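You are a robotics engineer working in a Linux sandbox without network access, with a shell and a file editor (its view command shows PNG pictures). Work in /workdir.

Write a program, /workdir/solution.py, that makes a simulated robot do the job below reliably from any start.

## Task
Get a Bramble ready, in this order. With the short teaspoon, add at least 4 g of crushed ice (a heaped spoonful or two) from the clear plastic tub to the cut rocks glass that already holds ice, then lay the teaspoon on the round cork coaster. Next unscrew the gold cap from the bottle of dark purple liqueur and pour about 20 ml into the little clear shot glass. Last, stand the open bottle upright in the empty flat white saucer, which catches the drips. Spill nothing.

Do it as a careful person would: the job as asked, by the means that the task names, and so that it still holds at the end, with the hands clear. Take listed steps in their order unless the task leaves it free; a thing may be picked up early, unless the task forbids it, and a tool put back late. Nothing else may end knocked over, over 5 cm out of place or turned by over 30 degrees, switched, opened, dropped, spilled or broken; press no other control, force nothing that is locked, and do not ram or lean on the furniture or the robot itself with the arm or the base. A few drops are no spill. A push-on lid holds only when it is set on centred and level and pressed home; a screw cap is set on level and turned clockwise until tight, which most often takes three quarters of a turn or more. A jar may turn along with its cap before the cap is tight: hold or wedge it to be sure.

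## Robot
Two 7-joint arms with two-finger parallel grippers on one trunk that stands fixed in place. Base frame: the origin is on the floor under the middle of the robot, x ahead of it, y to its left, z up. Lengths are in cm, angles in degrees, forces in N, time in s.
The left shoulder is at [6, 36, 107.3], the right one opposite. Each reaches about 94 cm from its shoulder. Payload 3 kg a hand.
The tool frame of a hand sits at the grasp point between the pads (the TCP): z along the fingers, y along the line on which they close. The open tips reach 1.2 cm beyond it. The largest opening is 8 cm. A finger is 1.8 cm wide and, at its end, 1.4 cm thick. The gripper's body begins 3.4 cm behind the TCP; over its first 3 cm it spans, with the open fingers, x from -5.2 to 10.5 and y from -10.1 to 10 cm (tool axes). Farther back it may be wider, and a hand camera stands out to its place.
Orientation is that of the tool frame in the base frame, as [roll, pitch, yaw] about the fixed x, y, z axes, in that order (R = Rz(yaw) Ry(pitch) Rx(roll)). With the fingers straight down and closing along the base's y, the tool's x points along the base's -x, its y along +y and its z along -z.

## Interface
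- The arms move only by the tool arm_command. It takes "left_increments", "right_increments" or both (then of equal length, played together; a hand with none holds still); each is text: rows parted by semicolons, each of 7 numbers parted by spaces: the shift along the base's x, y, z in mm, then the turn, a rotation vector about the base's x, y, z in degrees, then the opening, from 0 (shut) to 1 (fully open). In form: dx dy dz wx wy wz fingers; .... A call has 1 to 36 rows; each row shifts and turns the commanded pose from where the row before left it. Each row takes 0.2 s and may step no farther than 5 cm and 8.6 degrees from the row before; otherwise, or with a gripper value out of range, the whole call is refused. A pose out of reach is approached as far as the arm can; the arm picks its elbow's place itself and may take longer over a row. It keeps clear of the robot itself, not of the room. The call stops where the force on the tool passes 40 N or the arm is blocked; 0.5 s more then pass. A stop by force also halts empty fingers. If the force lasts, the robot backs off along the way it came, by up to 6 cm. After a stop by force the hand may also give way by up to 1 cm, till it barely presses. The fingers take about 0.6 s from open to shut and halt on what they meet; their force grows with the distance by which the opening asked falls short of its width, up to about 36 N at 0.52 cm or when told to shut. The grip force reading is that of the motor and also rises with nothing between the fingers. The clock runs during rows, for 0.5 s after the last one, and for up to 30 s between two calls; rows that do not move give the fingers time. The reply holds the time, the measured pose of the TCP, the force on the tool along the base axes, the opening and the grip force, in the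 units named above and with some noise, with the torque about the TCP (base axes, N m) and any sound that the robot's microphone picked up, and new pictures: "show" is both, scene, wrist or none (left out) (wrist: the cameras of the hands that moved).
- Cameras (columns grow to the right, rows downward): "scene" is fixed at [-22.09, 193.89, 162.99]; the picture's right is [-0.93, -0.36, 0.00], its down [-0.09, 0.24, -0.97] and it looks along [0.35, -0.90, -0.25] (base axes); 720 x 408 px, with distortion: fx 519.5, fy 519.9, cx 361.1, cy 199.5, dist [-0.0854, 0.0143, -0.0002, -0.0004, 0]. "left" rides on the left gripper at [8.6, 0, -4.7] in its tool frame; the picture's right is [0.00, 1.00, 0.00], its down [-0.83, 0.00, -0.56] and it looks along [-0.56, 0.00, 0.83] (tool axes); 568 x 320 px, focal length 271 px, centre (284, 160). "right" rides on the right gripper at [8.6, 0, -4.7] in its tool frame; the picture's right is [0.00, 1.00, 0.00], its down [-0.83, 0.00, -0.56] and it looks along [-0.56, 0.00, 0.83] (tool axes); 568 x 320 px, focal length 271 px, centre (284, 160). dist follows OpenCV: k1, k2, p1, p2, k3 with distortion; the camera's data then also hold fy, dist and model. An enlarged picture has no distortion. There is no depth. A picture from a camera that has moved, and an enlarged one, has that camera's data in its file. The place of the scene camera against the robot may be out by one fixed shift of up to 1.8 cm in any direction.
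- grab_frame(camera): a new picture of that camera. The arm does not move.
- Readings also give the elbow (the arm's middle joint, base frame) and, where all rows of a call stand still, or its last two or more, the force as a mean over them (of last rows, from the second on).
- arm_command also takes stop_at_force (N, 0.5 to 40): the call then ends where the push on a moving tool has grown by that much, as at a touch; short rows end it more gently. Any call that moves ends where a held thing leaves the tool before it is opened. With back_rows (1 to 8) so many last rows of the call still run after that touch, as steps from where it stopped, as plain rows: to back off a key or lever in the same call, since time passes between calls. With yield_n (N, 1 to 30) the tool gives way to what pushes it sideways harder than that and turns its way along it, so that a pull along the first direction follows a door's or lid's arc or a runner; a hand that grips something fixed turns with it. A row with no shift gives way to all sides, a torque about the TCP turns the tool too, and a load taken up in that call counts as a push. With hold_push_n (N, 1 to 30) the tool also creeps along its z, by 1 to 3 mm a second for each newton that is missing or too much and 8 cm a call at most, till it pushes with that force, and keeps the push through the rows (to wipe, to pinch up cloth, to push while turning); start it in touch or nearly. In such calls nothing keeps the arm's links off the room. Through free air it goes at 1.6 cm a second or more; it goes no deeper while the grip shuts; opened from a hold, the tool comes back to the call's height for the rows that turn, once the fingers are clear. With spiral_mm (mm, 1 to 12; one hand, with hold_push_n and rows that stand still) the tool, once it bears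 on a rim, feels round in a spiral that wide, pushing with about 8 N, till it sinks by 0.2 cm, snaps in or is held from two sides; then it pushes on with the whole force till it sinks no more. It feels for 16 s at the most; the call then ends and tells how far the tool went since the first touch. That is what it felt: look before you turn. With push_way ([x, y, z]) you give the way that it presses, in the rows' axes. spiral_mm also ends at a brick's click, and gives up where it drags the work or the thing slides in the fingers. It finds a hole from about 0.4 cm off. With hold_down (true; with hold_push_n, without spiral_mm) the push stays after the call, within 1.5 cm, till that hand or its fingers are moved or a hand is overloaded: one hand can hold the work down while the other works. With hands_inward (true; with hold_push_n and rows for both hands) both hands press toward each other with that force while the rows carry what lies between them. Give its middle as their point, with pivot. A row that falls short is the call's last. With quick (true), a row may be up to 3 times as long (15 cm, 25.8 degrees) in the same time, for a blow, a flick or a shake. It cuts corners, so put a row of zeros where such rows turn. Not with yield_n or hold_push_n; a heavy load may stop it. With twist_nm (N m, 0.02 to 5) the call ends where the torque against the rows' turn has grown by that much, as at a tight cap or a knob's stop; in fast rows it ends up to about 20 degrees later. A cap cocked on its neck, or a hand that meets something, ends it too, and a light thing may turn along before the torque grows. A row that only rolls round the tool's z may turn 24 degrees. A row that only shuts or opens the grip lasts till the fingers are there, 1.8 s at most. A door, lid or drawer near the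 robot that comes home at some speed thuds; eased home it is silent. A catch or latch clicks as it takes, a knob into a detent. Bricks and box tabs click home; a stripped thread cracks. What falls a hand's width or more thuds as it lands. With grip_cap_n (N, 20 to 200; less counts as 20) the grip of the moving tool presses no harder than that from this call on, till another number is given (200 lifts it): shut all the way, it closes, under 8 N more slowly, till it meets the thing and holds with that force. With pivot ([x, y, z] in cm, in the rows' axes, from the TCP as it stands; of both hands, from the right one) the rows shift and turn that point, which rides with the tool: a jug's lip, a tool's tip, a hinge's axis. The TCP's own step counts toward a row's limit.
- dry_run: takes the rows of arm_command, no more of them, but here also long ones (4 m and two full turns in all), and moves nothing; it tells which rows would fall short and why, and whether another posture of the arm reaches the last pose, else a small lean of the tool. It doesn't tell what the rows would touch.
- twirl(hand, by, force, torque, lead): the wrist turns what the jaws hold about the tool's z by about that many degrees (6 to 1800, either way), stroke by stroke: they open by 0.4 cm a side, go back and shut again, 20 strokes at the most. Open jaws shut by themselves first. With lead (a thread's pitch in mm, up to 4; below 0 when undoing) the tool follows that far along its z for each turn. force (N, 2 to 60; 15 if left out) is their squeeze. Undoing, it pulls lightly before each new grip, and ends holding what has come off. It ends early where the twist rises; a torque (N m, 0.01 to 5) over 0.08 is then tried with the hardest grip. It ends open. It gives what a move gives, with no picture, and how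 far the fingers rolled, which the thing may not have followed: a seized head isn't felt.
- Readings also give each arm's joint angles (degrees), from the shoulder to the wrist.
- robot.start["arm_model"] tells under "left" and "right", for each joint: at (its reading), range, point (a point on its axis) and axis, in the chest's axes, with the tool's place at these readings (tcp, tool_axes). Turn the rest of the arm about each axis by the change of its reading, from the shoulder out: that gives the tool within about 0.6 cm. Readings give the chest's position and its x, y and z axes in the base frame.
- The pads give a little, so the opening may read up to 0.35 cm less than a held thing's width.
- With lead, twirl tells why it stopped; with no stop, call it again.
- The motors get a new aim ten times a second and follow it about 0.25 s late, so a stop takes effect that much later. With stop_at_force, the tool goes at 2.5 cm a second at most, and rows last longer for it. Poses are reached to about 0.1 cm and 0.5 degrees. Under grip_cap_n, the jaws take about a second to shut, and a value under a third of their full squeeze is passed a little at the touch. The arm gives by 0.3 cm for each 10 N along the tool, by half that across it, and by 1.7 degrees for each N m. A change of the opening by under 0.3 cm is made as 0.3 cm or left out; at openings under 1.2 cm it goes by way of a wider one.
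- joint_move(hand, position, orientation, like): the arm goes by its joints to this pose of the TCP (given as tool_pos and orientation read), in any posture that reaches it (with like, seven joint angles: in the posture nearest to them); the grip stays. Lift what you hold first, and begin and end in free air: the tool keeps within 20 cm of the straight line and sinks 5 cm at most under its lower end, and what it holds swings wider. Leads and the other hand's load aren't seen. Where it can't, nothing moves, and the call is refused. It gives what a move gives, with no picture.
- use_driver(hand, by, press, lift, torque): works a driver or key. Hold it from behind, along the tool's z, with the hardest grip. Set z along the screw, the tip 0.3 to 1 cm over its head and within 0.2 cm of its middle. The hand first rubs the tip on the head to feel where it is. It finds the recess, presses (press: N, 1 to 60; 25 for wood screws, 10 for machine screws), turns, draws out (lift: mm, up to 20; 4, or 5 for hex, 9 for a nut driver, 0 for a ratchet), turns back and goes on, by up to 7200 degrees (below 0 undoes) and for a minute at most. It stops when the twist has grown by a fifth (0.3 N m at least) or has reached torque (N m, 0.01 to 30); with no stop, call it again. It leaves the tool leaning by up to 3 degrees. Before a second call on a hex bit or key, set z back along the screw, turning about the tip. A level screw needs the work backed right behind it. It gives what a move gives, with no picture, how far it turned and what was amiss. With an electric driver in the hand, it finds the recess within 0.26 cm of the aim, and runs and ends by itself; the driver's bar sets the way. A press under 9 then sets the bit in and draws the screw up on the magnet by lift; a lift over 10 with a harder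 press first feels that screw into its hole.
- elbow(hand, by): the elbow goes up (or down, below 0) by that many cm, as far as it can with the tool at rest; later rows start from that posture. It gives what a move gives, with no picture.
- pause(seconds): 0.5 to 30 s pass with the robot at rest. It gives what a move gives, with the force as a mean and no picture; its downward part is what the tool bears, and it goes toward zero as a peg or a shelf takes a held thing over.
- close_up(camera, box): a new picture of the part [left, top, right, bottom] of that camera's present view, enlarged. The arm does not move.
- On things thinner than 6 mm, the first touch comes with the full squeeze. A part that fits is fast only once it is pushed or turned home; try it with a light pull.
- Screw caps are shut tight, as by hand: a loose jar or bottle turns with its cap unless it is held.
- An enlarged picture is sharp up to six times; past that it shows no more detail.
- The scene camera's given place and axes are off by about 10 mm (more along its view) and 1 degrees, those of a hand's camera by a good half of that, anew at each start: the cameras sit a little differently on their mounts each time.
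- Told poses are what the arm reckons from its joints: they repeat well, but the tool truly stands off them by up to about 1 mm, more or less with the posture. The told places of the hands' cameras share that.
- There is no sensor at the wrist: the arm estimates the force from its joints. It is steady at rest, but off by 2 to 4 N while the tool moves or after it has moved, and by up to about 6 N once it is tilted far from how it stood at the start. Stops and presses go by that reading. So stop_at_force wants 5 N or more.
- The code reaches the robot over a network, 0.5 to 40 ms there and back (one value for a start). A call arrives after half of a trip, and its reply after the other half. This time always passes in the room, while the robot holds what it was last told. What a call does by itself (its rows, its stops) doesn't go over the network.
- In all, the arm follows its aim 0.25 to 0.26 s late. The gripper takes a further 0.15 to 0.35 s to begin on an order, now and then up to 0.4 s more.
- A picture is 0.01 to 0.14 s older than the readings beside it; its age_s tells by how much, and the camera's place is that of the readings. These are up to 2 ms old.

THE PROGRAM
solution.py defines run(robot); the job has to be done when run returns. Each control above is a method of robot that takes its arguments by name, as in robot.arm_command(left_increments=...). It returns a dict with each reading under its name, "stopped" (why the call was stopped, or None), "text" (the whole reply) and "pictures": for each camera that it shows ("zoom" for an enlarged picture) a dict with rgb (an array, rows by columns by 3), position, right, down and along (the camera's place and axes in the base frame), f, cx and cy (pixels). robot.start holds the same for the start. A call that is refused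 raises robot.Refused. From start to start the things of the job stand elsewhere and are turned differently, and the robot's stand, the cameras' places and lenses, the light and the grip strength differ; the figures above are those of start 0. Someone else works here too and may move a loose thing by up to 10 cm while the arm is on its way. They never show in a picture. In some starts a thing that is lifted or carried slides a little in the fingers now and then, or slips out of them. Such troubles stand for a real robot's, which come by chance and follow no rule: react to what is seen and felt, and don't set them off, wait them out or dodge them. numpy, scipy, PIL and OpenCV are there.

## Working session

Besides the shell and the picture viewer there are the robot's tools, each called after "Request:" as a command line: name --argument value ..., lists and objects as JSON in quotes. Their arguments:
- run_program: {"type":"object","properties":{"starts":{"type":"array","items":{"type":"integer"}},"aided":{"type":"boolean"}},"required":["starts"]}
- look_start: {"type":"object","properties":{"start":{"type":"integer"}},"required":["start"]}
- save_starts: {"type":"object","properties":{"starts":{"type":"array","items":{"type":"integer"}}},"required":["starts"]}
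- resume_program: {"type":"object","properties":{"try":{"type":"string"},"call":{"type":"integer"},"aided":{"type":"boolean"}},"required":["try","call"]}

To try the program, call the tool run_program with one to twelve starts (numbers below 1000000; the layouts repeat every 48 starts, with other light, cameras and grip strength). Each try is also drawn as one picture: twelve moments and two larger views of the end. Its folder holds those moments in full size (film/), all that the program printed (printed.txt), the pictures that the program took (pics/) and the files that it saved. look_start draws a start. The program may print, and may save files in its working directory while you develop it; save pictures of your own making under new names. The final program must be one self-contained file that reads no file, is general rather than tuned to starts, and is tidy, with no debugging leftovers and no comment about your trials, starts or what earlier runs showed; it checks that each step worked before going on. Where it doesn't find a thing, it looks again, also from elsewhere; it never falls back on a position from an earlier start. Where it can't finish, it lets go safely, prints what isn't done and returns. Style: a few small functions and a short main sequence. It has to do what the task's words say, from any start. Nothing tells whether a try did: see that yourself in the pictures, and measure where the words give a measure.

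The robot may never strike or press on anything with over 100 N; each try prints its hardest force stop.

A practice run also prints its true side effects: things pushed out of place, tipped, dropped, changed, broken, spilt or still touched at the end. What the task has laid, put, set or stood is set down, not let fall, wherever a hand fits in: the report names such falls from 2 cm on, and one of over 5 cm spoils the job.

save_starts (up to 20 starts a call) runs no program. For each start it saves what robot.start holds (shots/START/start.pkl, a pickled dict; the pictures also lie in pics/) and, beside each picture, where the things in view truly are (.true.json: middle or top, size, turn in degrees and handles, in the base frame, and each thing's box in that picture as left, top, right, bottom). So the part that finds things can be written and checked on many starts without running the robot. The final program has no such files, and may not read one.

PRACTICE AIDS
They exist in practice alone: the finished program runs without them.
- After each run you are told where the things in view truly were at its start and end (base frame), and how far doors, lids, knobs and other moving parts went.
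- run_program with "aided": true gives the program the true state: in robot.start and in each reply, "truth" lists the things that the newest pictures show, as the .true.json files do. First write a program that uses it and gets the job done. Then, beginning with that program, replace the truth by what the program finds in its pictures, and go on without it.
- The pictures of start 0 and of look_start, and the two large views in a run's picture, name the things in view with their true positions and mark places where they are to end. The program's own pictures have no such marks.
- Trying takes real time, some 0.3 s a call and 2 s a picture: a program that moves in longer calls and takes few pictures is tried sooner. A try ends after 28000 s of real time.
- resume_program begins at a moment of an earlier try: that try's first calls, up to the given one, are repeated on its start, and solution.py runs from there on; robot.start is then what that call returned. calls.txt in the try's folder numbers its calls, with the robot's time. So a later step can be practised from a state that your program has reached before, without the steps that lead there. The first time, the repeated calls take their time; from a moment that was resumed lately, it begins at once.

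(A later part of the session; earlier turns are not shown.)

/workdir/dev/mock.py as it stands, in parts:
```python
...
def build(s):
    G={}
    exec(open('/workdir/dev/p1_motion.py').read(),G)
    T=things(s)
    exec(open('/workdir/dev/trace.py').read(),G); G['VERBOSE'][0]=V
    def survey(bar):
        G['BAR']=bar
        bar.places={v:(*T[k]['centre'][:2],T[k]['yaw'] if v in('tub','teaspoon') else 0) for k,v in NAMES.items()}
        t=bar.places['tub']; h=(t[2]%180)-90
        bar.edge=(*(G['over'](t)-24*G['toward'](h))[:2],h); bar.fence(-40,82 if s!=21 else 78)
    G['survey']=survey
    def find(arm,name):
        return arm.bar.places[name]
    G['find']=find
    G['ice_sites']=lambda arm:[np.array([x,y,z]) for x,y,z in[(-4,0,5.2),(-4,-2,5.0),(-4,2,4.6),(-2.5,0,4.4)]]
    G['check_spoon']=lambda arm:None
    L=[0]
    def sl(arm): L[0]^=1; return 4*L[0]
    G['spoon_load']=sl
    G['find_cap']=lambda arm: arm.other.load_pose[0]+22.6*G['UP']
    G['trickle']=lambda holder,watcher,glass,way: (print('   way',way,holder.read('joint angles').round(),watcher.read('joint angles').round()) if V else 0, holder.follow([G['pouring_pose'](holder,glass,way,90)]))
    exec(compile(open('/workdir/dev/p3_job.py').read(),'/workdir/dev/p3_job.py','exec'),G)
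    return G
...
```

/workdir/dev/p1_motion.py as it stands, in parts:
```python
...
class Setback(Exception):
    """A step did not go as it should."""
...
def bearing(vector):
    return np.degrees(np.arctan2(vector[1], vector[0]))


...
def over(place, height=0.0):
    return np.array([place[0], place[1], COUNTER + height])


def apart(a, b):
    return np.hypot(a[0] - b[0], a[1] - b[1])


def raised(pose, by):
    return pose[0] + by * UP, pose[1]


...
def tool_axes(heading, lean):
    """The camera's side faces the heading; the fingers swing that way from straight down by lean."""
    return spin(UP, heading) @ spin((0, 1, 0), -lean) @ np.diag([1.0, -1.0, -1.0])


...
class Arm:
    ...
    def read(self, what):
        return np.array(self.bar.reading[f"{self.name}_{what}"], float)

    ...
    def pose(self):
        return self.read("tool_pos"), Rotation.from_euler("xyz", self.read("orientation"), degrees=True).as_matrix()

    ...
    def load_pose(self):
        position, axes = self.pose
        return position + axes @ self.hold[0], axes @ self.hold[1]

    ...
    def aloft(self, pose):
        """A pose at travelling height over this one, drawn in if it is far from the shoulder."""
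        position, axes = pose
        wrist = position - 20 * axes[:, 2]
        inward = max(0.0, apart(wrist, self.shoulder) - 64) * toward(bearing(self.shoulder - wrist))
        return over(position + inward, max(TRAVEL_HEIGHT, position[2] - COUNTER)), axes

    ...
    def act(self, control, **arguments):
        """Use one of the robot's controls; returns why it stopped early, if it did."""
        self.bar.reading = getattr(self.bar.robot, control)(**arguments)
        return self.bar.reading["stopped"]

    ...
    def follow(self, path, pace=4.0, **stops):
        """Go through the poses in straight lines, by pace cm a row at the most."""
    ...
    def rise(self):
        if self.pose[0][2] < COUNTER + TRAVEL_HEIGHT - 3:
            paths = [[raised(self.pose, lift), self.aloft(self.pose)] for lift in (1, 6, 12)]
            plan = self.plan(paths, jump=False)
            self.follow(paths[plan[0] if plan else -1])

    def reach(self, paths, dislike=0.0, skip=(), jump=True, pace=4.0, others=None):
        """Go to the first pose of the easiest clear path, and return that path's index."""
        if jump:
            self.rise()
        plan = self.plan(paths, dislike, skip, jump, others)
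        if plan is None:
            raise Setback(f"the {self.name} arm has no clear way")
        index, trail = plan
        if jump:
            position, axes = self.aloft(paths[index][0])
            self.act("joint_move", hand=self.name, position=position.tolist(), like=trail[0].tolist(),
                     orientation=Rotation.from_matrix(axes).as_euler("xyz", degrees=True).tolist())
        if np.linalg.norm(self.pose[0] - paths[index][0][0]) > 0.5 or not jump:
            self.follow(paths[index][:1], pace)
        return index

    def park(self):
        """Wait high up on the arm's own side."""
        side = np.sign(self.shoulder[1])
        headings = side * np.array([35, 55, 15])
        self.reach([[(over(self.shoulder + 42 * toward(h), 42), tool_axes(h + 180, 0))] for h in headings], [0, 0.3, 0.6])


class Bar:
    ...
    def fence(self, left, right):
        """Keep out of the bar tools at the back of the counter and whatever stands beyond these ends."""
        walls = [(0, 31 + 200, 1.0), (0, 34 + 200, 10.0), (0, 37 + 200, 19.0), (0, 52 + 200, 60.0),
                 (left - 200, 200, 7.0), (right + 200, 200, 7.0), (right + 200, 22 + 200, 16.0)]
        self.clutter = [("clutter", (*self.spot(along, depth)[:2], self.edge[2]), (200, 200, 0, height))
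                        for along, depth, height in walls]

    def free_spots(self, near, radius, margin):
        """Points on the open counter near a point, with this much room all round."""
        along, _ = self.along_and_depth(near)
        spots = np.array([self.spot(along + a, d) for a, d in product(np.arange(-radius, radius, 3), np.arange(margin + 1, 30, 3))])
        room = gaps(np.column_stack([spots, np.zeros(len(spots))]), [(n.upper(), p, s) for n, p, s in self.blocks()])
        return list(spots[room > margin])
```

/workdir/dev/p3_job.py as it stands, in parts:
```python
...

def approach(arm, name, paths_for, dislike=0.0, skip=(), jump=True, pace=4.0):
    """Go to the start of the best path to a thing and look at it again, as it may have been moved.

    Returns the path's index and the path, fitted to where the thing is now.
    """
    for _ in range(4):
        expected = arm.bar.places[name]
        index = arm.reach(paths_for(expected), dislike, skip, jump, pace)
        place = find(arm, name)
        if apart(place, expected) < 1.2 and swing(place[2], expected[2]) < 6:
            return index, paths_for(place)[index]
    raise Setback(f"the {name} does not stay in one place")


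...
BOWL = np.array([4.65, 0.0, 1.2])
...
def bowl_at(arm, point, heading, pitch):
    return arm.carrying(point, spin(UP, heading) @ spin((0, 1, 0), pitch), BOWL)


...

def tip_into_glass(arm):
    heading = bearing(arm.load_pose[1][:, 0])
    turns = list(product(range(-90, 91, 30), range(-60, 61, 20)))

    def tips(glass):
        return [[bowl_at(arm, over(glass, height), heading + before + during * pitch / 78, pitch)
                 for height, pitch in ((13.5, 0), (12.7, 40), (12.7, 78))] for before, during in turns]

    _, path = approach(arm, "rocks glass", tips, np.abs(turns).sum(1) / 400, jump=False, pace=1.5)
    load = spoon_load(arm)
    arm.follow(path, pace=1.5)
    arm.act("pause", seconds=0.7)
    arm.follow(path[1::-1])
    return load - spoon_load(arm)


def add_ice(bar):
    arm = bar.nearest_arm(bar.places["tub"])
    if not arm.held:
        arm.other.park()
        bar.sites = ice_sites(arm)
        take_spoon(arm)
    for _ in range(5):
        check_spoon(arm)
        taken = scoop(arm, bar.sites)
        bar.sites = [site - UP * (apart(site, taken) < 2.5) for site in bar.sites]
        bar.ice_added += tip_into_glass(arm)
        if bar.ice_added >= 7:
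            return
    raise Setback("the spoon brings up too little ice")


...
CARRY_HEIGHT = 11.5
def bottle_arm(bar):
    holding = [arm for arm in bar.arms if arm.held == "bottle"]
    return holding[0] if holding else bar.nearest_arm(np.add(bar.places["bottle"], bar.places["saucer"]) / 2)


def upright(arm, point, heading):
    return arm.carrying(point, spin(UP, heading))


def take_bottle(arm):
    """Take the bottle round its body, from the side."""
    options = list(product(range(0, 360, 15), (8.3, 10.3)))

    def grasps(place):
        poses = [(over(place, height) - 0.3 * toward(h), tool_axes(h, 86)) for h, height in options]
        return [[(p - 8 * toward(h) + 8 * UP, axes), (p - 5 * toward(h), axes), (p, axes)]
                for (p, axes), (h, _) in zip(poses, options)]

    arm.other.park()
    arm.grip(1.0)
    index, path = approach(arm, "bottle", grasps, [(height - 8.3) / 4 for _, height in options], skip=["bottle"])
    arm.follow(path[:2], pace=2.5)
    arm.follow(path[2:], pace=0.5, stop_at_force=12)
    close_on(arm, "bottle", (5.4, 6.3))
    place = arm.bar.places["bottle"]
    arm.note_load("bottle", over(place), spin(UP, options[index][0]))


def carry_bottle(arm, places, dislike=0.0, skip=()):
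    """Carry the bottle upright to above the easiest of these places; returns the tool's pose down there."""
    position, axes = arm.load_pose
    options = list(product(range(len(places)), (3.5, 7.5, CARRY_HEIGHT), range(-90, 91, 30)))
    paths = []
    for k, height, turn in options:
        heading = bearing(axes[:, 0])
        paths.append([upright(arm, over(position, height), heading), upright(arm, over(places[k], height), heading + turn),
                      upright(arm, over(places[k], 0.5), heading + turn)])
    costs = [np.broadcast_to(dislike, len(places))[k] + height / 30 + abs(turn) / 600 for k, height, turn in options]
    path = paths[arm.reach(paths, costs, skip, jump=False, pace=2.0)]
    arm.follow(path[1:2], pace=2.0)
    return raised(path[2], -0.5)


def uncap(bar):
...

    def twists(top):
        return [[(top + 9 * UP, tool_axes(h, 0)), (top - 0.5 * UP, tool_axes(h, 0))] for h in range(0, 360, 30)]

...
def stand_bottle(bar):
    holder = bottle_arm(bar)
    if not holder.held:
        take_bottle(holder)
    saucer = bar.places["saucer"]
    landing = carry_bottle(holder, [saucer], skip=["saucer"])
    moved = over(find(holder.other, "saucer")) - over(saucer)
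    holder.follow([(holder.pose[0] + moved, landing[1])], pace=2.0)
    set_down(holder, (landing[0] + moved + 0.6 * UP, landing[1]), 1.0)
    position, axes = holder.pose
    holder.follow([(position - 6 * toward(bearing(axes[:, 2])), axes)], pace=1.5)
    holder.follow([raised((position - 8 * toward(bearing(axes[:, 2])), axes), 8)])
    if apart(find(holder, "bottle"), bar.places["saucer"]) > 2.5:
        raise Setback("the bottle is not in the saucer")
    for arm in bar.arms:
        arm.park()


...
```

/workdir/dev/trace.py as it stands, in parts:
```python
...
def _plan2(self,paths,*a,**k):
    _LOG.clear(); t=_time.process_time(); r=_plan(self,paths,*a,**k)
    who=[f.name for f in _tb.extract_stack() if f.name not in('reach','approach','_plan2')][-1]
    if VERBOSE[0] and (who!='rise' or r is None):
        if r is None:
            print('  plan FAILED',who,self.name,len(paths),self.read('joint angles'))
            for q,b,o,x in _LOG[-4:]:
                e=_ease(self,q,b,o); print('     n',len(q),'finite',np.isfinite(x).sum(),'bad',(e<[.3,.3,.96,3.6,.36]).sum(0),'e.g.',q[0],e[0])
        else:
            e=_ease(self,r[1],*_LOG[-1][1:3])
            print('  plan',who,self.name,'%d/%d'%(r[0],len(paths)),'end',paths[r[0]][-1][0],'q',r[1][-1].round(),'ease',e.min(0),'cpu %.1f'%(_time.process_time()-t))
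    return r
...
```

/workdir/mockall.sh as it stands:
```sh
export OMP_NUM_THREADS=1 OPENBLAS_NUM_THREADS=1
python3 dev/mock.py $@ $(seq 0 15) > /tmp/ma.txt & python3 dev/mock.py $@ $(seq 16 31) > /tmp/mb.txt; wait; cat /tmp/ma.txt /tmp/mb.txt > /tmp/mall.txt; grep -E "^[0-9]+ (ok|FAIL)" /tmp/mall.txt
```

```bash
cd /workdir; grep -B9 -E "^(8|9|22|28) FAIL" /tmp/mall.txt | cut -c1-190; grep -E "plan (take_bottle|carry_bottle)" /tmp/mall.txt | cut -c1-150 | head -96
```

```text
  plan park right 0/3 end [ 40.4 -60.1 132. ] q [-24. -22.  -8. 104.  -3.  97.   3.] ease [22.7 42.7 56.8 69.7  4.4] cpu 0.0
== uncap 79.50000000000001
  plan park left 0/3 end [ 40.4  60.1 132. ] q [-24. -22.  -8. 104.  -3.  97.   3.] ease [64.9 42.7 56.8 69.7  4.4] cpu 0.0
  plan take_bottle right 10/48 end [ 25.1 -52.6  98.3] q [-37.   7. -34. 145.  37. 112.  13.] ease [ 3.2  3.1 62.3 29.1  4.4] cpu 0.2
  plan FAILED carry_bottle right 252 [-37.2   7.4 -34.4 144.9  36.8 112.2  13.4]
     n 66 finite 56 bad [10  0  0  0  0] e.g. [-35.2 -15.1 -30.5 162.9  55.2  97.   29.1] [ 0.4  6.6 60.  11.1  3.8]
     n 56 finite 22 bad [ 8  0  0 31  0] e.g. [-34.4 -20.6 -27.  168.4  63.5  90.6  31. ] [-1.7  6.6 58.1  5.6  3.5]
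     n 22 finite 1 bad [ 2  0  0 21  0] e.g. [-36.7 -35.2 -18.4 173.9  73.3  85.2  41.1] [ 1.4 10.6 52.8  0.1  3.4]
     n 1 finite 0 bad [0 0 0 1 0] e.g. [-48.3 -46.7 -16.9 174.   69.7  89.2  51. ] [ 6.3 15.6 46.8  0.   3.5]
8 FAIL Setback('the right arm has no clear way') ['uncap:235', 'carry_bottle:223', 'reach:324']
--
== pour 184.3
  plan park left 0/3 end [ 40.4  60.1 132. ] q [-18. -22. -12. 104.  -5.  97.   5.] ease [36.2 42.6 53.1 69.8  4.4] cpu 0.0
  plan plan_pour right 105/336 end [ 73.7 -20.7 101.4] q [ 31.  30. -20.  87.   1.  64.  88.] ease [ 2.6  3.5 49.1 21.5  3.2] cpu 0.3
  plan plan_pour left 91/133 end [ 50.7  -1.2 104.5] q [  1.  -2.  36. 134. -83.  16.  98.] ease [16.2  9.9  5.3 20.6  1.9] cpu 0.6
  plan pour left 0/1 end [ 50.7  -1.2 104.5] q [-47. -24.  84. 142. -24.  -4.  56.] ease [16.2  9.9 10.3 29.5  2.7] cpu 0.0
   way (105, 0, 1.5) [17. 31. -9. 86. 23. 67. 74.] [-47. -24.  84. 142. -24.  -4.  56.]
  plan park left 0/3 end [ 40.4  60.1 132. ] q [-24. -22.  -8. 104.  -3.  97.   3.] ease [36.2 42.7 56.9 69.7  4.4] cpu 0.0
== stand_bottle 207.6
  plan FAILED carry_bottle right 21 [ -5.2  40.9   1.4  74.5  77.1 105.   62.3]
9 FAIL Setback('the right arm has no clear way') ['stand_bottle:326', 'carry_bottle:223', 'reach:324']
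--
== pour 155.9
  plan park left 0/3 end [ 40.4  60.1 132. ] q [-24. -22.  -8. 104.  -3.  97.   3.] ease [35.1 42.7 59.  69.8  4.4] cpu 0.0
  plan plan_pour right 105/336 end [ 63.9 -15.9 101.4] q [ 30.  15.  -9. 108.  -8.  59. 100.] ease [ 2.6  3.5 53.3 18.9  4.3] cpu 0.4
  plan plan_pour left 57/155 end [ 40.3  -1.5 104.5] q [-15. -33.  67. 149. -29.  18.  82.] ease [17.3  9.9  3.8 25.5  3.2] cpu 0.6
  plan pour left 0/1 end [ 40.3  -1.5 104.5] q [-13. -30.  65. 148. -35.  19.  86.] ease [17.3  9.9  7.3 26.1  3. ] cpu 0.0
   way (105, 0, 1.5) [ 18.  15.  -2. 110.  20.  56.  79.] [-12. -28.  63. 147. -39.  20.  89.]
  plan park left 0/3 end [ 40.4  60.1 132. ] q [-24. -22.  -8. 104.  -3.  97.   3.] ease [35.1 42.7 55.  69.8  4.4] cpu 0.0
== stand_bottle 177.20000000000002
  plan FAILED carry_bottle right 21 [  2.8  22.6  -3.  102.6  78.9 100.5  53.1]
22 FAIL Setback('the right arm has no clear way') ['stand_bottle:326', 'carry_bottle:223', 'reach:324']
--
  plan take_spoon left 3/46 end [55.9 20.1 91.6] q [ 11.  20.   4. 113.   8.  71.  17.] ease [ 1.3  3.1 56.6 61.4  3.3] cpu 0.4
  plan scoop left 3/24 end [ 72.   26.5 103.4] q [ 31.  26. -34.  94.  42.  70.  72.] ease [ 0.9 10.2 51.9 20.6  2.9] cpu 0.2
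  plan tip_into_glass left 22/49 end [ 72.5   9.4 108.8] q [ 86.  61. -80.  91.  10.  53.  72.] ease [ 0.5 13.4 35.4 38.5  2.7] cpu 0.1
  plan scoop left 3/24 end [ 72.   26.5 103.4] q [ 33.  27. -38.  94.  44.  71.  71.] ease [ 0.5  9.2 50.9 22.1  2.8] cpu 0.1
  plan FAILED tip_into_glass left 49 [ 45.7  34.1 -55.6  93.1  54.3  77.4  66.5]
     n 11 finite 9 bad [0 0 0 2 0] e.g. [ 64.6  53.  -70.3  71.6  33.8  86.7  92. ] [ 1.2 18.1 43.5 27.   2.7]
     n 9 finite 8 bad [0 0 0 1 1] e.g. [ 63.8  60.4 -73.8  61.7  29.   93.8  94.7] [ 0.8 16.5 43.9 24.3  2.2]
     n 8 finite 7 bad [1 0 0 0 0] e.g. [ 59.9  67.7 -76.6  48.1  24.5 102.6  96.7] [ 0.7 14.9 46.2 22.3  1.4]
     n 6 finite 0 bad [6 0 0 0 1] e.g. [ 53.5  73.5 -76.5  31.4  17.1 112.1  98. ] [-0.4 13.2 44.6 21.   0.3]
28 FAIL Setback('the left arm has no clear way') ['add_ice:155', 'tip_into_glass:137', 'approach:12', 'reach:324']
  plan take_bottle right 8/48 end [ 73.2 -16.6  98.3] q [ -0.  28.   6. 112. 114.  63.  34.] ease [ 1.1  3.1 58.7 49.6  5. ] cpu 0.1
  plan carry_bottle right 87/252 end [56.9  4.4 98.8] q [  5.  19.  28. 128. 144.  51.  13.] ease [ 1.1  3.1 51.1 19.7  4.3] cpu 0.2
  plan carry_bottle right 4/21 end [ 57.  -30.3  98.8] q [-14.  43.   4.  85.  43. 126.  35.] ease [ 2.2  3.6 66.5 51.   4. ] cpu 0.0
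  plan take_bottle right 38/48 end [46.9 -4.1 98.3] q [ 47.  38.  14.  97. -59. 121. -32.] ease [ 2.3  3.1 20.6 39.4  3.7] cpu 0.3
  plan carry_bottle right 4/252 end [48.8 -1.2 98.8] q [ 47.  27.  16. 115. -79. 102. -36.] ease [ 2.3  3.1 34.  56.2  4.5] cpu 0.2
  plan carry_bottle right 1/21 end [ 57.2 -40.8  98.8] q [  18.    8.   -3.  142. -100.   79.  -29.] ease [ 7.4  3.6 37.  19.4  4.5] cpu 0.1
  plan take_bottle right 12/48 end [57.2 -6.6 98.3] q [  6.  20.   5. 125.  96.  79.  34.] ease [ 3.4  3.1 57.9 45.7  5.4] cpu 0.4
  plan carry_bottle right 2/252 end [58.8  5.4 98.8] q [ 14.  20.  19. 124. 144.  51.  15.] ease [ 2.6  3.1 50.7 20.2  4.3] cpu 0.2
  plan carry_bottle right 1/21 end [ 68.1 -24.   98.8] q [  1.  16.  -1. 130. 128.  63.  26.] ease [ 2.9  3.6 59.5 35.6  3.6] cpu 0.0
  plan take_bottle right 10/48 end [ 61.9 -20.   98.3] q [ -9.  19.   6. 128.  97.  78.  33.] ease [ 2.2  3.1 58.8 43.3  5.4] cpu 0.2
  plan carry_bottle right 3/252 end [48.9 -8.  98.8] q [ -1.   4.  17. 148. 115.  72.  25.] ease [ 2.5  3.1 56.  24.9  5.2] cpu 0.3
  plan carry_bottle right 7/21 end [ 56.2 -41.8  98.8] q [-12.   1. -11. 152. 123.  70.  23.] ease [ 2.   3.6 58.4 22.   4.5] cpu 0.0
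  plan take_bottle right 8/48 end [ 73.  -19.9  98.3] q [ -2.  28.   4. 113. 112.  66.  35.] ease [ 2.2  3.1 59.3 51.7  5.1] cpu 0.1
  plan carry_bottle right 52/252 end [53.9  1.1 98.8] q [  7.  12.  23. 137. 144.  56.  14.] ease [ 1.5  3.1 50.5 19.9  4.3] cpu 0.2
  plan carry_bottle right 1/21 end [ 54.2 -40.5  98.8] q [-17.   3. -10. 149. 104.  79.  27.] ease [ 2.4  3.6 61.6 24.   4.6] cpu 0.0
  plan take_bottle right 12/48 end [ 50.  -18.   98.3] q [-11.  10.   8. 140.  85.  87.  29.] ease [ 2.4  3.1 57.4 33.6  5.5] cpu 0.3
  plan carry_bottle right 3/252 end [49.  -9.  98.8] q [ -4.   9.  15. 141.  96.  79.  29.] ease [ 2.   3.1 57.7 32.1  5.5] cpu 0.2
  plan carry_bottle right 0/21 end [ 54.5 -42.9  98.8] q [-13.  -5.  -6. 158. 142.  64.  16.] ease [ 5.4  3.6 58.9 15.8  4.4] cpu 0.0
  plan take_bottle right 44/48 end [ 69.1 -28.   98.3] q [   9.   18.   10.  128. -126.   67.  -29.] ease [ 3.1  3.1 50.5 35.8  4.6] cpu 0.2
  plan carry_bottle right 3/252 end [48.7 -4.  98.8] q [ 37.  17.  23. 131. -92.  92. -33.] ease [ 1.6  3.1 37.6 38.7  4.9] cpu 0.3
  plan carry_bottle right 2/21 end [ 59.  -10.1  98.8] q [  23.   13.   17.  136. -121.   72.  -29.] ease [ 1.7  3.6 37.1 21.4  4. ] cpu 0.0
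  plan take_bottle right 42/48 end [ 64.8 -34.7  98.3] q [   7.   15.   10.  133. -114.   74.  -30.] ease [ 2.9  3.1 51.  33.5  5.1] cpu 0.2
  plan carry_bottle right 10/252 end [59.8  7.3 98.8] q [ 42.  47.  21.  84. -91. 106. -49.] ease [ 3.   3.1 33.5 39.8  3.9] cpu 0.3
  plan carry_bottle right 2/21 end [ 63.2 -18.5  98.8] q [  21.   16.   11.  131. -113.   74.  -31.] ease [ 3.5  3.6 35.6 25.7  4.5] cpu 0.0
  plan take_bottle right 10/48 end [ 25.1 -52.6  98.3] q [-37.   7. -34. 145.  37. 112.  13.] ease [ 3.2  3.1 62.3 29.1  4.4] cpu 0.2
  plan take_bottle right 12/48 end [ 58.2 -16.8  98.3] q [ -6.  20.   5. 125.  86.  86.  34.] ease [ 2.6  3.1 60.8 48.7  5.3] cpu 0.3
  plan carry_bottle right 2/252 end [58.8  4.2 98.8] q [  9.  20.  23. 125. 142.  51.  15.] ease [ 2.8  3.1 51.8 21.6  4.3] cpu 0.2
  plan take_bottle right 42/48 end [ 78.7 -35.5  98.3] q [  17.   32.   -7.  105. -112.   62.  -37.] ease [ 3.8  3.1 56.  52.5  4.8] cpu 0.2
  plan carry_bottle right 10/252 end [58.8  3.5 98.8] q [ 51.  39.   5.  94. -82.  97. -46.] ease [ 2.   3.1 36.3 53.3  4.4] cpu 0.3
  plan carry_bottle right 1/21 end [ 60.1 -46.   98.8] q [  24.   11.  -17.  138. -106.   72.  -28.] ease [ 7.4  3.6 49.4 25.5  4.1] cpu 0.1
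  plan take_bottle right 6/48 end [ 70.1 -19.3  98.3] q [  3.  20.   3. 124. 133.  59.  24.] ease [ 1.6  3.1 57.4 30.9  4.1] cpu 0.1
  plan carry_bottle right 228/252 end [53.9  7.6 98.8] q [ 11.  20.  23. 126. 128.  56.  22.] ease [ 1.6  3.1 44.7 31.4  4.3] cpu 0.2
  plan carry_bottle right 1/21 end [ 63.9 -35.8  98.8] q [-16.  13.   1. 136. 114.  71.  29.] ease [ 4.2  3.6 62.6 37.8  4.9] cpu 0.0
  plan take_bottle right 46/48 end [ 79.1 -18.2  98.3] q [  21.   32.   -1.  105. -134.   52.  -29.] ease [ 2.7  3.1 52.4 30.   3.8] cpu 0.1
  plan carry_bottle right 10/252 end [56.2  0.2 98.8] q [  53.   19.   -2.  126. -107.   73.  -33.] ease [-1.1  3.1 38.9 31.3  4. ] cpu 0.3
  plan carry_bottle right 1/21 end [ 65.  -40.4  98.8] q [  31.   14.  -23.  135. -117.   64.  -26.] ease [ 7.2  3.6 43.4 20.6  4. ] cpu 0.1
  plan take_bottle right 12/48 end [ 68.  -10.9  98.3] q [ -0.  34.   6. 104.  89.  81.  42.] ease [ 3.2  3.1 61.3 53.   4.7] cpu 0.2
  plan carry_bottle right 3/252 end [54.  -1.9 98.8] q [  3.  18.  15. 129. 100.  73.  32.] ease [ 3.6  3.1 56.2 44.5  4.9] cpu 0.3
  plan carry_bottle right 0/21 end [ 58.3 -39.   98.8] q [ -6.   3. -11. 150. 128.  68.  22.] ease [ 0.9  3.6 57.2 24.   4.1] cpu 0.0
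  plan take_bottle right 12/48 end [67.8 -3.6 98.3] q [  4.  35.  11. 102.  92.  74.  43.] ease [ 2.5  3.1 59.6 52.7  4.8] cpu 0.2
  plan carry_bottle right 3/252 end [54.  -3.6 98.8] q [  1.  17.  16. 130.  99.  74.  32.] ease [ 2.8  3.1 57.7 43.5  4.8] cpu 0.2
  plan carry_bottle right 7/21 end [ 60.4 -27.7  98.8] q [  3.   3.  -2. 148. 146.  61.  16.] ease [ 2.6  3.6 57.1 17.9  3.8] cpu 0.0
  plan take_bottle right 46/48 end [ 72.9 -20.   98.3] q [  14.   23.    7.  120. -137.   59.  -27.] ease [ 2.   3.1 50.8 27.1  3.8] cpu 0.2
  plan carry_bottle right 10/252 end [53.7 -2.  98.8] q [  40.   16.   13.  132. -109.   77.  -32.] ease [ 2.6  3.1 40.3 27.7  4.4] cpu 0.3
  plan carry_bottle right 2/21 end [ 64.2 -33.3  98.8] q [  20.   10.   -6.  139. -130.   64.  -23.] ease [ 7.4  3.6 38.4 27.9  4.6] cpu 0.0
  plan take_bottle right 0/48 end [74.  -4.7 98.3] q [  24.   31.    6.  107. -141.   52.  -28.] ease [ 2.1  3.1 45.7 23.   3.5] cpu 0.1
  plan carry_bottle right 3/252 end [53.7 -1.7 98.8] q [  51.   11.   -3.  137. -126.   66.  -25.] ease [ 1.6  3.1 43.6 24.2  4.2] cpu 0.2
  plan carry_bottle right 2/21 end [ 60.6 -24.6  98.8] q [  33.    6.  -12.  145. -138.   62.  -18.] ease [ 7.4  3.6 35.7 26.3  4.3] cpu 0.1
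  plan take_bottle right 10/48 end [56.7 -7.4 98.3] q [ 11.  14.   3. 135. 113.  71.  28.] ease [ 2.   3.1 56.8 32.   5.3] cpu 0.3
  plan carry_bottle right 3/252 end [53.9 -1.4 98.8] q [ 12.  13.  11. 136. 120.  66.  26.] ease [ 2.4  3.1 54.7 38.   5.1] cpu 0.2
  plan carry_bottle right 1/21 end [ 60.6 -24.   98.8] q [ 11.   7. -11. 144. 130.  67.  23.] ease [ 6.9  3.6 56.3 29.9  4.9] cpu 0.0
  plan take_bottle right 6/48 end [ 75.  -12.8  98.3] q [  6.  28.   7. 111. 137.  51.  24.] ease [ 2.1  3.1 56.9 27.1  3.7] cpu 0.2
  plan carry_bottle right 32/252 end [58.9  2.1 98.8] q [ -2.  23.  28. 123. 117.  57.  26.] ease [ 1.2  3.1 52.2 28.   4. ] cpu 0.2
  plan carry_bottle right 1/21 end [ 68.  -29.8  98.8] q [-10.  17.   4. 130. 121.  65.  28.] ease [ 1.1  3.6 61.8 43.   4.1] cpu 0.0
  plan take_bottle right 46/48 end [ 53.9 -13.6  98.3] q [   7.    7.   35.  147. -120.   74.  -26.] ease [ 3.7  3.1 35.5 19.9  3.9] cpu 0.3
  plan carry_bottle right 3/252 end [48.7 -7.6 98.8] q [  14.    8.   39.  146. -110.   80.  -28.] ease [ 2.3  3.1 42.6 27.   4. ] cpu 0.3
  plan carry_bottle right 1/21 end [ 55.5 -29.1  98.8] q [  2.  14.  30. 136. -90.  94. -31.] ease [ 7.   3.6 29.4 28.2  3.3] cpu 0.1
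  plan take_bottle right 12/48 end [ 57.9 -10.8  98.3] q [  3.  20.   4. 125.  92.  82.  34.] ease [ 2.5  3.1 58.7 47.3  5.3] cpu 0.4
  plan carry_bottle right 24/252 end [59.   7.2 98.8] q [ 13.  29.  15. 112. 104.  65.  36.] ease [ 2.8  3.1 49.2 48.   5. ] cpu 0.2
  plan carry_bottle right 1/21 end [ 65.4 -32.9  98.8] q [  3.  10.  -9. 139. 139.  62.  21.] ease [ 7.   3.6 59.7 25.5  4.7] cpu 0.0
  plan take_bottle right 6/48 end [ 66.7 -17.4  98.3] q [  7.  16.   2. 131. 137.  60.  22.] ease [ 2.5  3.1 57.5 27.2  3.9] cpu 0.1
  plan carry_bottle right 46/252 end [50.2 -8.2 98.8] q [  4.   5.  11. 146. 115.  72.  25.] ease [ 2.1  3.1 56.3 27.   4.7] cpu 0.3
  plan carry_bottle right 7/21 end [ 51.3 -39.8  98.8] q [ -1. -11. -15. 165. 145.  63.  12.] ease [ 1.7  3.6 58.7  9.3  3.8] cpu 0.0
  plan take_bottle right 12/48 end [ 67.7 -14.4  98.3] q [ -2.  33.   4. 105.  87.  84.  42.] ease [ 4.   3.1 62.1 53.3  4.7] cpu 0.2
  plan carry_bottle right 108/252 end [54.  -8.4 98.8] q [ -0.  16.  10. 132.  95.  79.  32.] ease [ 3.3  3.1 58.4 41.3  4.9] cpu 0.2
  plan take_bottle right 10/48 end [75.3 -0.1 98.3] q [  4.  42.  18.  91. 102.  56.  42.] ease [ 2.8  3.1 58.7 52.9  4.2] cpu 0.1
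  plan carry_bottle right 171/252 end [58.9 -0.1 98.8] q [ -7.  22.  31. 125. 115.  58.  26.] ease [ 2.7  3.1 55.6 48.3  4.1] cpu 0.2
  plan carry_bottle right 0/21 end [ 61.2 -27.3  98.8] q [ -8.   5.   9. 146. 146.  60.  15.] ease [ 2.1  3.6 57.1 17.6  3.1] cpu 0.0
  plan take_bottle right 12/48 end [64.8 -5.8 98.3] q [  4.  30.   8. 110.  93.  77.  40.] ease [ 3.2  3.1 60.2 54.5  5. ] cpu 0.2
  plan carry_bottle right 3/252 end [54.  -5.8 98.8] q [  2.  16.  12. 131.  97.  77.  32.] ease [ 3.5  3.1 58.8 42.3  5.1] cpu 0.2
  plan take_bottle right 12/48 end [ 48.3 -18.7  98.3] q [-12.   8.   8. 143.  84.  88.  28.] ease [ 2.9  3.1 57.  30.6  5.5] cpu 0.3
  plan carry_bottle right 3/252 end [49.  -9.7 98.8] q [ -5.   9.  14. 142.  95.  80.  29.] ease [ 2.9  3.1 57.8 29.8  5.5] cpu 0.2
  plan carry_bottle right 1/21 end [ 58.1 -33.8  98.8] q [-12.   5.  -3. 147. 115.  73.  26.] ease [ 1.9  3.6 60.5 26.7  5.2] cpu 0.0
  plan take_bottle right 12/48 end [ 67.5 -12.8  98.3] q [ -1.  33.   5. 106.  88.  83.  42.] ease [ 2.2  3.1 61.6 53.4  4.7] cpu 0.2
  plan carry_bottle right 3/252 end [54.  -3.8 98.8] q [  3.  17.  13. 130.  99.  75.  32.] ease [ 2.3  3.1 57.4 43.3  5. ] cpu 0.2
  plan carry_bottle right 1/21 end [ 60.9 -31.2  98.8] q [ -1.   8.  -9. 143. 120.  71.  26.] ease [ 4.9  3.6 59.3 30.8  4.9] cpu 0.0
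  plan take_bottle right 7/48 end [ 74.  -17.7 100.3] q [  4.  23.   4. 116. 132.  54.  28.] ease [ 2.3  5.1 57.6 31.8  4. ] cpu 0.1
  plan carry_bottle right 25/252 end [ 56.9   0.2 100.8] q [  2.  16.  23. 129. 118.  61.  28.] ease [ 1.7  5.1 54.9 32.3  4.4] cpu 0.3
  plan carry_bottle right 1/21 end [ 63.5 -35.9 100.8] q [-13.  10.  -2. 137. 113.  71.  31.] ease [ 5.   5.6 61.7 37.   4.3] cpu 0.0
  plan take_bottle right 46/48 end [ 67.3 -15.8  98.3] q [  12.   19.   16.  128. -132.   65.  -28.] ease [ 5.   3.1 44.2 32.3  4.1] cpu 0.2
  plan carry_bottle right 3/252 end [48.7 -6.8 98.8] q [  32.    7.   22.  144. -108.   79.  -28.] ease [ 1.6  3.1 42.1 29.   4.7] cpu 0.2
  plan carry_bottle right 2/21 end [ 60.2 -31.4  98.8] q [  11.    6.    7.  146. -126.   68.  -23.] ease [ 7.4  3.6 29.7 26.6  4.1] cpu 0.1
  plan take_bottle right 8/48 end [ 71.4 -17.8  98.3] q [ -2.  26.   6. 116. 114.  65.  33.] ease [ 1.8  3.1 58.6 48.3  5.1] cpu 0.2
  plan carry_bottle right 10/252 end [53.9  0.2 98.8] q [  5.  11.  25. 138. 143.  57.  15.] ease [ 1.3  3.1 50.9 20.9  4.3] cpu 0.2
  plan carry_bottle right 1/21 end [ 58.5 -32.1  98.8] q [ -9.   5.  -3. 147. 118.  72.  25.] ease [ 5.6  3.6 60.1 26.8  4.8] cpu 0.0
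  plan take_bottle right 40/48 end [51.9 -1.2 98.3] q [ 44.  38.  17.  98. -73. 113. -38.] ease [ 3.9  3.1 21.1 52.1  4. ] cpu 0.3
  plan carry_bottle right 3/252 end [53.9 -1.2 98.8] q [ 44.  39.  16.  96. -75. 112. -40.] ease [ 2.   3.1 35.3 60.5  4.5] cpu 0.2
  plan carry_bottle right 2/21 end [ 68.8 -36.3  98.8] q [  14.   15.   -5.  131. -134.   60.  -23.] ease [ 6.9  3.6 41.4 22.4  4.3] cpu 0.1
```

```bash
cd /workdir; python3 - <<'E'
s=open('/workdir/dev/p1_motion.py').read()
a=s.index("    def reach(self, paths"); b=s.index("    def park(self)")
s=s[:a]+'''    def reach(self, paths, dislike=0.0, skip=(), others=None):
        """Swing over to the first pose of the easiest clear path, and return that path's index."""
        self.rise()
        plan = self.plan(paths, dislike, skip, True, others)
        if plan is None:
            raise Setback(f"the {self.name} arm has no clear way")
        index, trail = plan
        position, axes = self.aloft(paths[index][0])
        self.act("joint_move", hand=self.name, position=position.tolist(), like=trail[0].tolist(),
                 orientation=Rotation.from_matrix(axes).as_euler("xyz", degrees=True).tolist())
        if np.linalg.norm(self.pose[0] - paths[index][0][0]) > 0.5:
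            self.follow(paths[index][:1])
        return index

    def glide(self, paths, dislike=0.0, skip=()):
        """Carry a load gently through the first two poses of the easiest clear path; return its index."""
        plan = self.plan(paths, dislike, skip, jump=False)
        if plan is None:
            raise Setback(f"the {self.name} arm has no clear way")
        self.follow(paths[plan[0]][:2], pace=1.7)
        return plan[0]

'''+s[b:]
s=s.replace("(left - 200, 200, 7.0), (right + 200, 200, 7.0), (right + 200, 22 + 200, 16.0)]","(left - 200, 200, 7.0), (right + 200, 200, 2.5), (right + 203, 200, 7.0), (right + 200, 22 + 200, 16.0)]")
open('/workdir/dev/p1_motion.py','w').write(s)

s=open('/workdir/dev/p3_job.py').read()
s=s.replace("def approach(arm, name, paths_for, dislike=0.0, skip=(), jump=True, pace=4.0):","def approach(arm, name, paths_for, dislike=0.0, skip=(), gently=False):")
s=s.replace("index = arm.reach(paths_for(expected), dislike, skip, jump, pace)","index = (arm.glide if gently else arm.reach)(paths_for(expected), dislike, skip)")
a=s.index("def tip_into_glass"); b=s.index("def add_ice")
s=s[:a]+'''def tip_into_glass(arm):
    turns = list(product(range(-240, 241, 30), range(-60, 61, 20)))

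    def tips(glass):
        position, axes = arm.load_pose
        halfway, heading = over((position + axes @ BOWL + over(glass)) / 2, 13.5), bearing(axes[:, 0])
        return [[bowl_at(arm, halfway, heading + before / 2, 0)]
                + [bowl_at(arm, over(glass, height), heading + before + during * pitch / 78, pitch)
                   for height, pitch in ((13.5, 0), (12.7, 40), (12.7, 78))] for before, during in turns]

    _, path = approach(arm, "rocks glass", tips, np.abs(turns).sum(1) / 400, gently=True)
    load = spoon_load(arm)
    arm.follow(path[1:], pace=1.5)
    arm.act("pause", seconds=0.7)
    arm.follow(path[2:0:-1])
    return load - spoon_load(arm)


'''+s[b:]
a=s.index("def carry_bottle"); b=s.index("    def twists(top)")
s=s[:a]+'''def carry_bottle(arm, spots, dislike, skip=()):
    """Carry the bottle upright to above the easiest of these spots; returns the tool's pose down there."""
    position, axes = arm.load_pose
    heading, paths, costs = bearing(axes[:, 0]), [], []
    for (spot, cost), height, turn, early in product(zip(spots, dislike), (3.5, 7.5, CARRY_HEIGHT), range(-160, 161, 20), (0, 0.6)):
        paths.append([upright(arm, over(position, height), heading + early * turn),
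                      upright(arm, over(spot, height), heading + turn), upright(arm, over(spot, 0.5), heading + turn)])
        costs.append(cost + height / 30 + abs(turn) / 400 + early / 3)
    return raised(paths[arm.glide(paths, costs, skip)][2], -0.5)


def uncap(bar):
    holder = bottle_arm(bar)
    helper = holder.other
    if not holder.held:
        take_bottle(holder)
    here = holder.load_pose[0]
    spots = sorted(bar.free_spots(here, 45, 5), key=lambda spot: 5 * max(62, apart(spot, helper.shoulder)) + apart(spot, here))[:24:2]
    spots.append(over((holder.shoulder + helper.shoulder) / 2 + (45, 0, 0)))
    station = carry_bottle(holder, spots, [*np.linspace(0, 0.6, len(spots) - 1), 3])
    holder.follow([raised(station, 0.4)], pace=1.5)

'''+s[b:]
s=s.replace('carry_bottle(holder, [saucer], skip=["saucer"])','carry_bottle(holder, [saucer], [0], skip=["saucer"])')
s=s.replace("(8.3, 10.3)","(9.3, 10.5)").replace("tool_axes(h, 86)","tool_axes(h, 88)").replace("(height - 8.3) / 4","(height - 9.3) / 4")
open('/workdir/dev/p3_job.py','w').write(s)
s=open('/workdir/dev/trace.py').read()
s=s.replace("('reach','approach','_plan2')","('reach','glide','approach','_plan2')")
open('/workdir/dev/trace.py','w').write(s)
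E
bash mockall.sh -v | grep -v ok;  grep -E "plan (tip_into)" /tmp/mall.txt | cut -c1-150 | awk 'NR%2==1'
```

```text
4 FAIL Setback('the left arm did not get there: it fell short') ['add_ice:157', 'tip_into_glass:143', 'follow:306']
8 FAIL Setback('the left arm has no clear way') ['uncap:243', 'reach:323']
12 FAIL Setback('the left arm did not get there: it fell short') ['add_ice:157', 'tip_into_glass:141', 'follow:306']
16 FAIL Setback('the left arm did not get there: it fell short') ['add_ice:155', 'scoop:122', 'approach:12', 'reach:320', 'rise:316', 'follow:306']
28 FAIL Setback('the left arm has no clear way') ['add_ice:157', 'tip_into_glass:139', 'approach:12', 'glide:336']
  plan tip_into_glass left 58/119 end [ 72.    4.6 109.6] q [ 67.  59. -64.  57.   8.  88.  89.] ease [ 0.9 13.9 40.7 29.6  1.8] cpu 0.1
  plan tip_into_glass left 51/119 end [ 61.8  11.5 109.6] q [ 60.   5. -28. 116. -47.  55.  99.] ease [ 0.9 13.9 46.1 20.4  3.9] cpu 0.2
  plan tip_into_glass left 58/119 end [ 71.5  10.8 109.6] q [ 68.  45. -56.  75.  -6.  77.  93.] ease [ 0.9 13.9 41.7 26.2  2.7] cpu 0.2
  plan tip_into_glass left 58/119 end [ 67.5   9.1 109.6] q [ 74.  39. -55.  83. -11.  77.  98.] ease [ 0.9 13.9 40.6 21.2  3. ] cpu 0.1
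  plan tip_into_glass left 52/119 end [ 67.9   2.8 109.6] q [ 77.  44. -57.  78.  -7.  74.  91.] ease [ 0.9 13.9 37.5 27.9  2.8] cpu 0.2
  plan tip_into_glass left 58/119 end [ 64.7   2.9 108.8] q [ 88.  71. -87.  76.  18.  85.  85.] ease [ 0.9 13.4 34.3 27.7  2.9] cpu 0.2
  plan tip_into_glass left 57/119 end [ 65.8   8.5 109.6] q [ 75.  22. -48. 100. -29.  60.  95.] ease [ 0.9 13.9 43.3 24.1  3.4] cpu 0.1
  plan tip_into_glass left 58/119 end [ 71.7   5.7 108.8] q [ 74.  69. -78.  62.  13.  85.  86.] ease [ 0.9 13.4 39.4 30.5  2.2] cpu 0.1
  plan tip_into_glass right 59/119 end [ 48.3 -45.7 108.8] q [ 18. -36. -42. 154.  42.  39. -98.] ease [ 0.9 13.4 58.5 20.1  3.7] cpu 0.4
  plan tip_into_glass left 58/119 end [ 72.5   4.6 109.6] q [ 66.  62. -68.  54.  13.  89.  88.] ease [ 0.9 13.9 41.  31.4  1.7] cpu 0.2
  plan tip_into_glass left 57/119 end [ 76.5   7.2 109.6] q [ 71.  56. -68.  72.  11.  64.  70.] ease [ 0.9 13.9 40.7 42.   1.6] cpu 0.1
  plan tip_into_glass left 57/119 end [ 68.8  -3.7 109.6] q [ 81.  59. -71.  68.  14.  73.  77.] ease [ 0.9 13.9 32.6 35.2  2.2] cpu 0.2
  plan tip_into_glass left 52/119 end [ 66.5  15.  109.6] q [ 66.  19. -41. 101. -33.  65. 101.] ease [ 0.9 13.9 46.7 18.1  3.4] cpu 0.2
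  plan tip_into_glass left 57/119 end [ 70.9  13.4 108.8] q [ 90.  54. -80. 101.   3.  47.  75.] ease [ 0.9 13.4 35.  44.5  3.1] cpu 0.1
  plan tip_into_glass left 57/119 end [ 71.5   1.2 109.6] q [ 77.  51. -64.  74.   4.  67.  78.] ease [ 0.9 13.9 38.1 36.6  2.2] cpu 0.1
  plan tip_into_glass left 52/119 end [ 67.2  13.  109.6] q [ 67.  23. -42.  97. -30.  66. 100.] ease [ 0.9 13.9 45.5 19.3  3.2] cpu 0.1
  plan tip_into_glass left 58/119 end [ 71.9  10.7 109.6] q [ 70.  49. -62.  74.  -1.  77.  90.] ease [ 0.9 13.9 41.  29.3  2.7] cpu 0.1
  plan tip_into_glass left 58/119 end [ 68.4  11.7 109.6] q [ 78.  43. -64.  86.  -5.  73.  92.] ease [ 0.9 13.9 39.4 26.6  3.1] cpu 0.2
  plan tip_into_glass left 57/119 end [ 65.7   9.3 109.6] q [ 75.  21. -47. 102. -30.  60.  95.] ease [ 0.9 13.9 44.  23.7  3.5] cpu 0.1
  plan tip_into_glass left 57/119 end [ 77.    6.3 109.6] q [ 69.  58. -68.  68.  13.  66.  70.] ease [ 0.9 13.9 41.3 38.3  1.2] cpu 0.1
  plan tip_into_glass left 52/119 end [ 67.5   5.5 109.6] q [   3.   32.   17.   76.   32.   85. -109.] ease [ 0.9 13.9 37.1 66.9  3. ] cpu 0.1
  plan tip_into_glass left 59/119 end [ 65.7   8.9 109.6] q [ 75.  71. -85.  62.  18. 103.  94.] ease [ 0.9 14.1 38.7 24.7  2.2] cpu 0.2
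  plan tip_into_glass left 57/119 end [ 77.3  14.4 109.6] q [ 68.  46. -63.  83.   1.  55.  71.] ease [ 0.9 13.9 42.1 46.7  2. ] cpu 0.1
  plan tip_into_glass left 57/119 end [ 71.8  10.2 108.8] q [ 88.  63. -82.  94.  14.  52.  70.] ease [ 0.9 13.4 34.8 36.5  2.9] cpu 0.1
  plan tip_into_glass left 58/119 end [ 66.5   0.9 109.6] q [ 76.  53. -63.  66.   4.  87.  94.] ease [ 0.9 13.9 35.1 23.8  2.3] cpu 0.2
  plan tip_into_glass left 58/119 end [ 68.3   8.8 109.6] q [ 79.  49. -68.  80.   2.  77.  90.] ease [ 0.9 13.9 38.2 28.8  2.9] cpu 0.1
  plan tip_into_glass left 57/119 end [ 72.9   1.7 109.6] q [ 77.  59. -72.  70.  15.  69.  72.] ease [ 0.9 13.9 38.4 39.6  2. ] cpu 0.1
  plan tip_into_glass left 57/119 end [ 66.2   9.9 109.6] q [ 75.  22. -48. 101. -30.  59.  94.] ease [ 0.9 13.9 44.1 24.5  3.4] cpu 0.1
  plan tip_into_glass left 52/119 end [ 63.    5.6 109.6] q [ 92.  37. -67.  95.  -9.  68.  93.] ease [ 0.9 13.9 36.9 26.5  3.2] cpu 0.2
  plan tip_into_glass left 59/119 end [ 66.3  10.7 109.6] q [ 76.  70. -85.  65.  17. 100.  93.] ease [ 0.9 14.1 39.3 25.7  2.4] cpu 0.2
```

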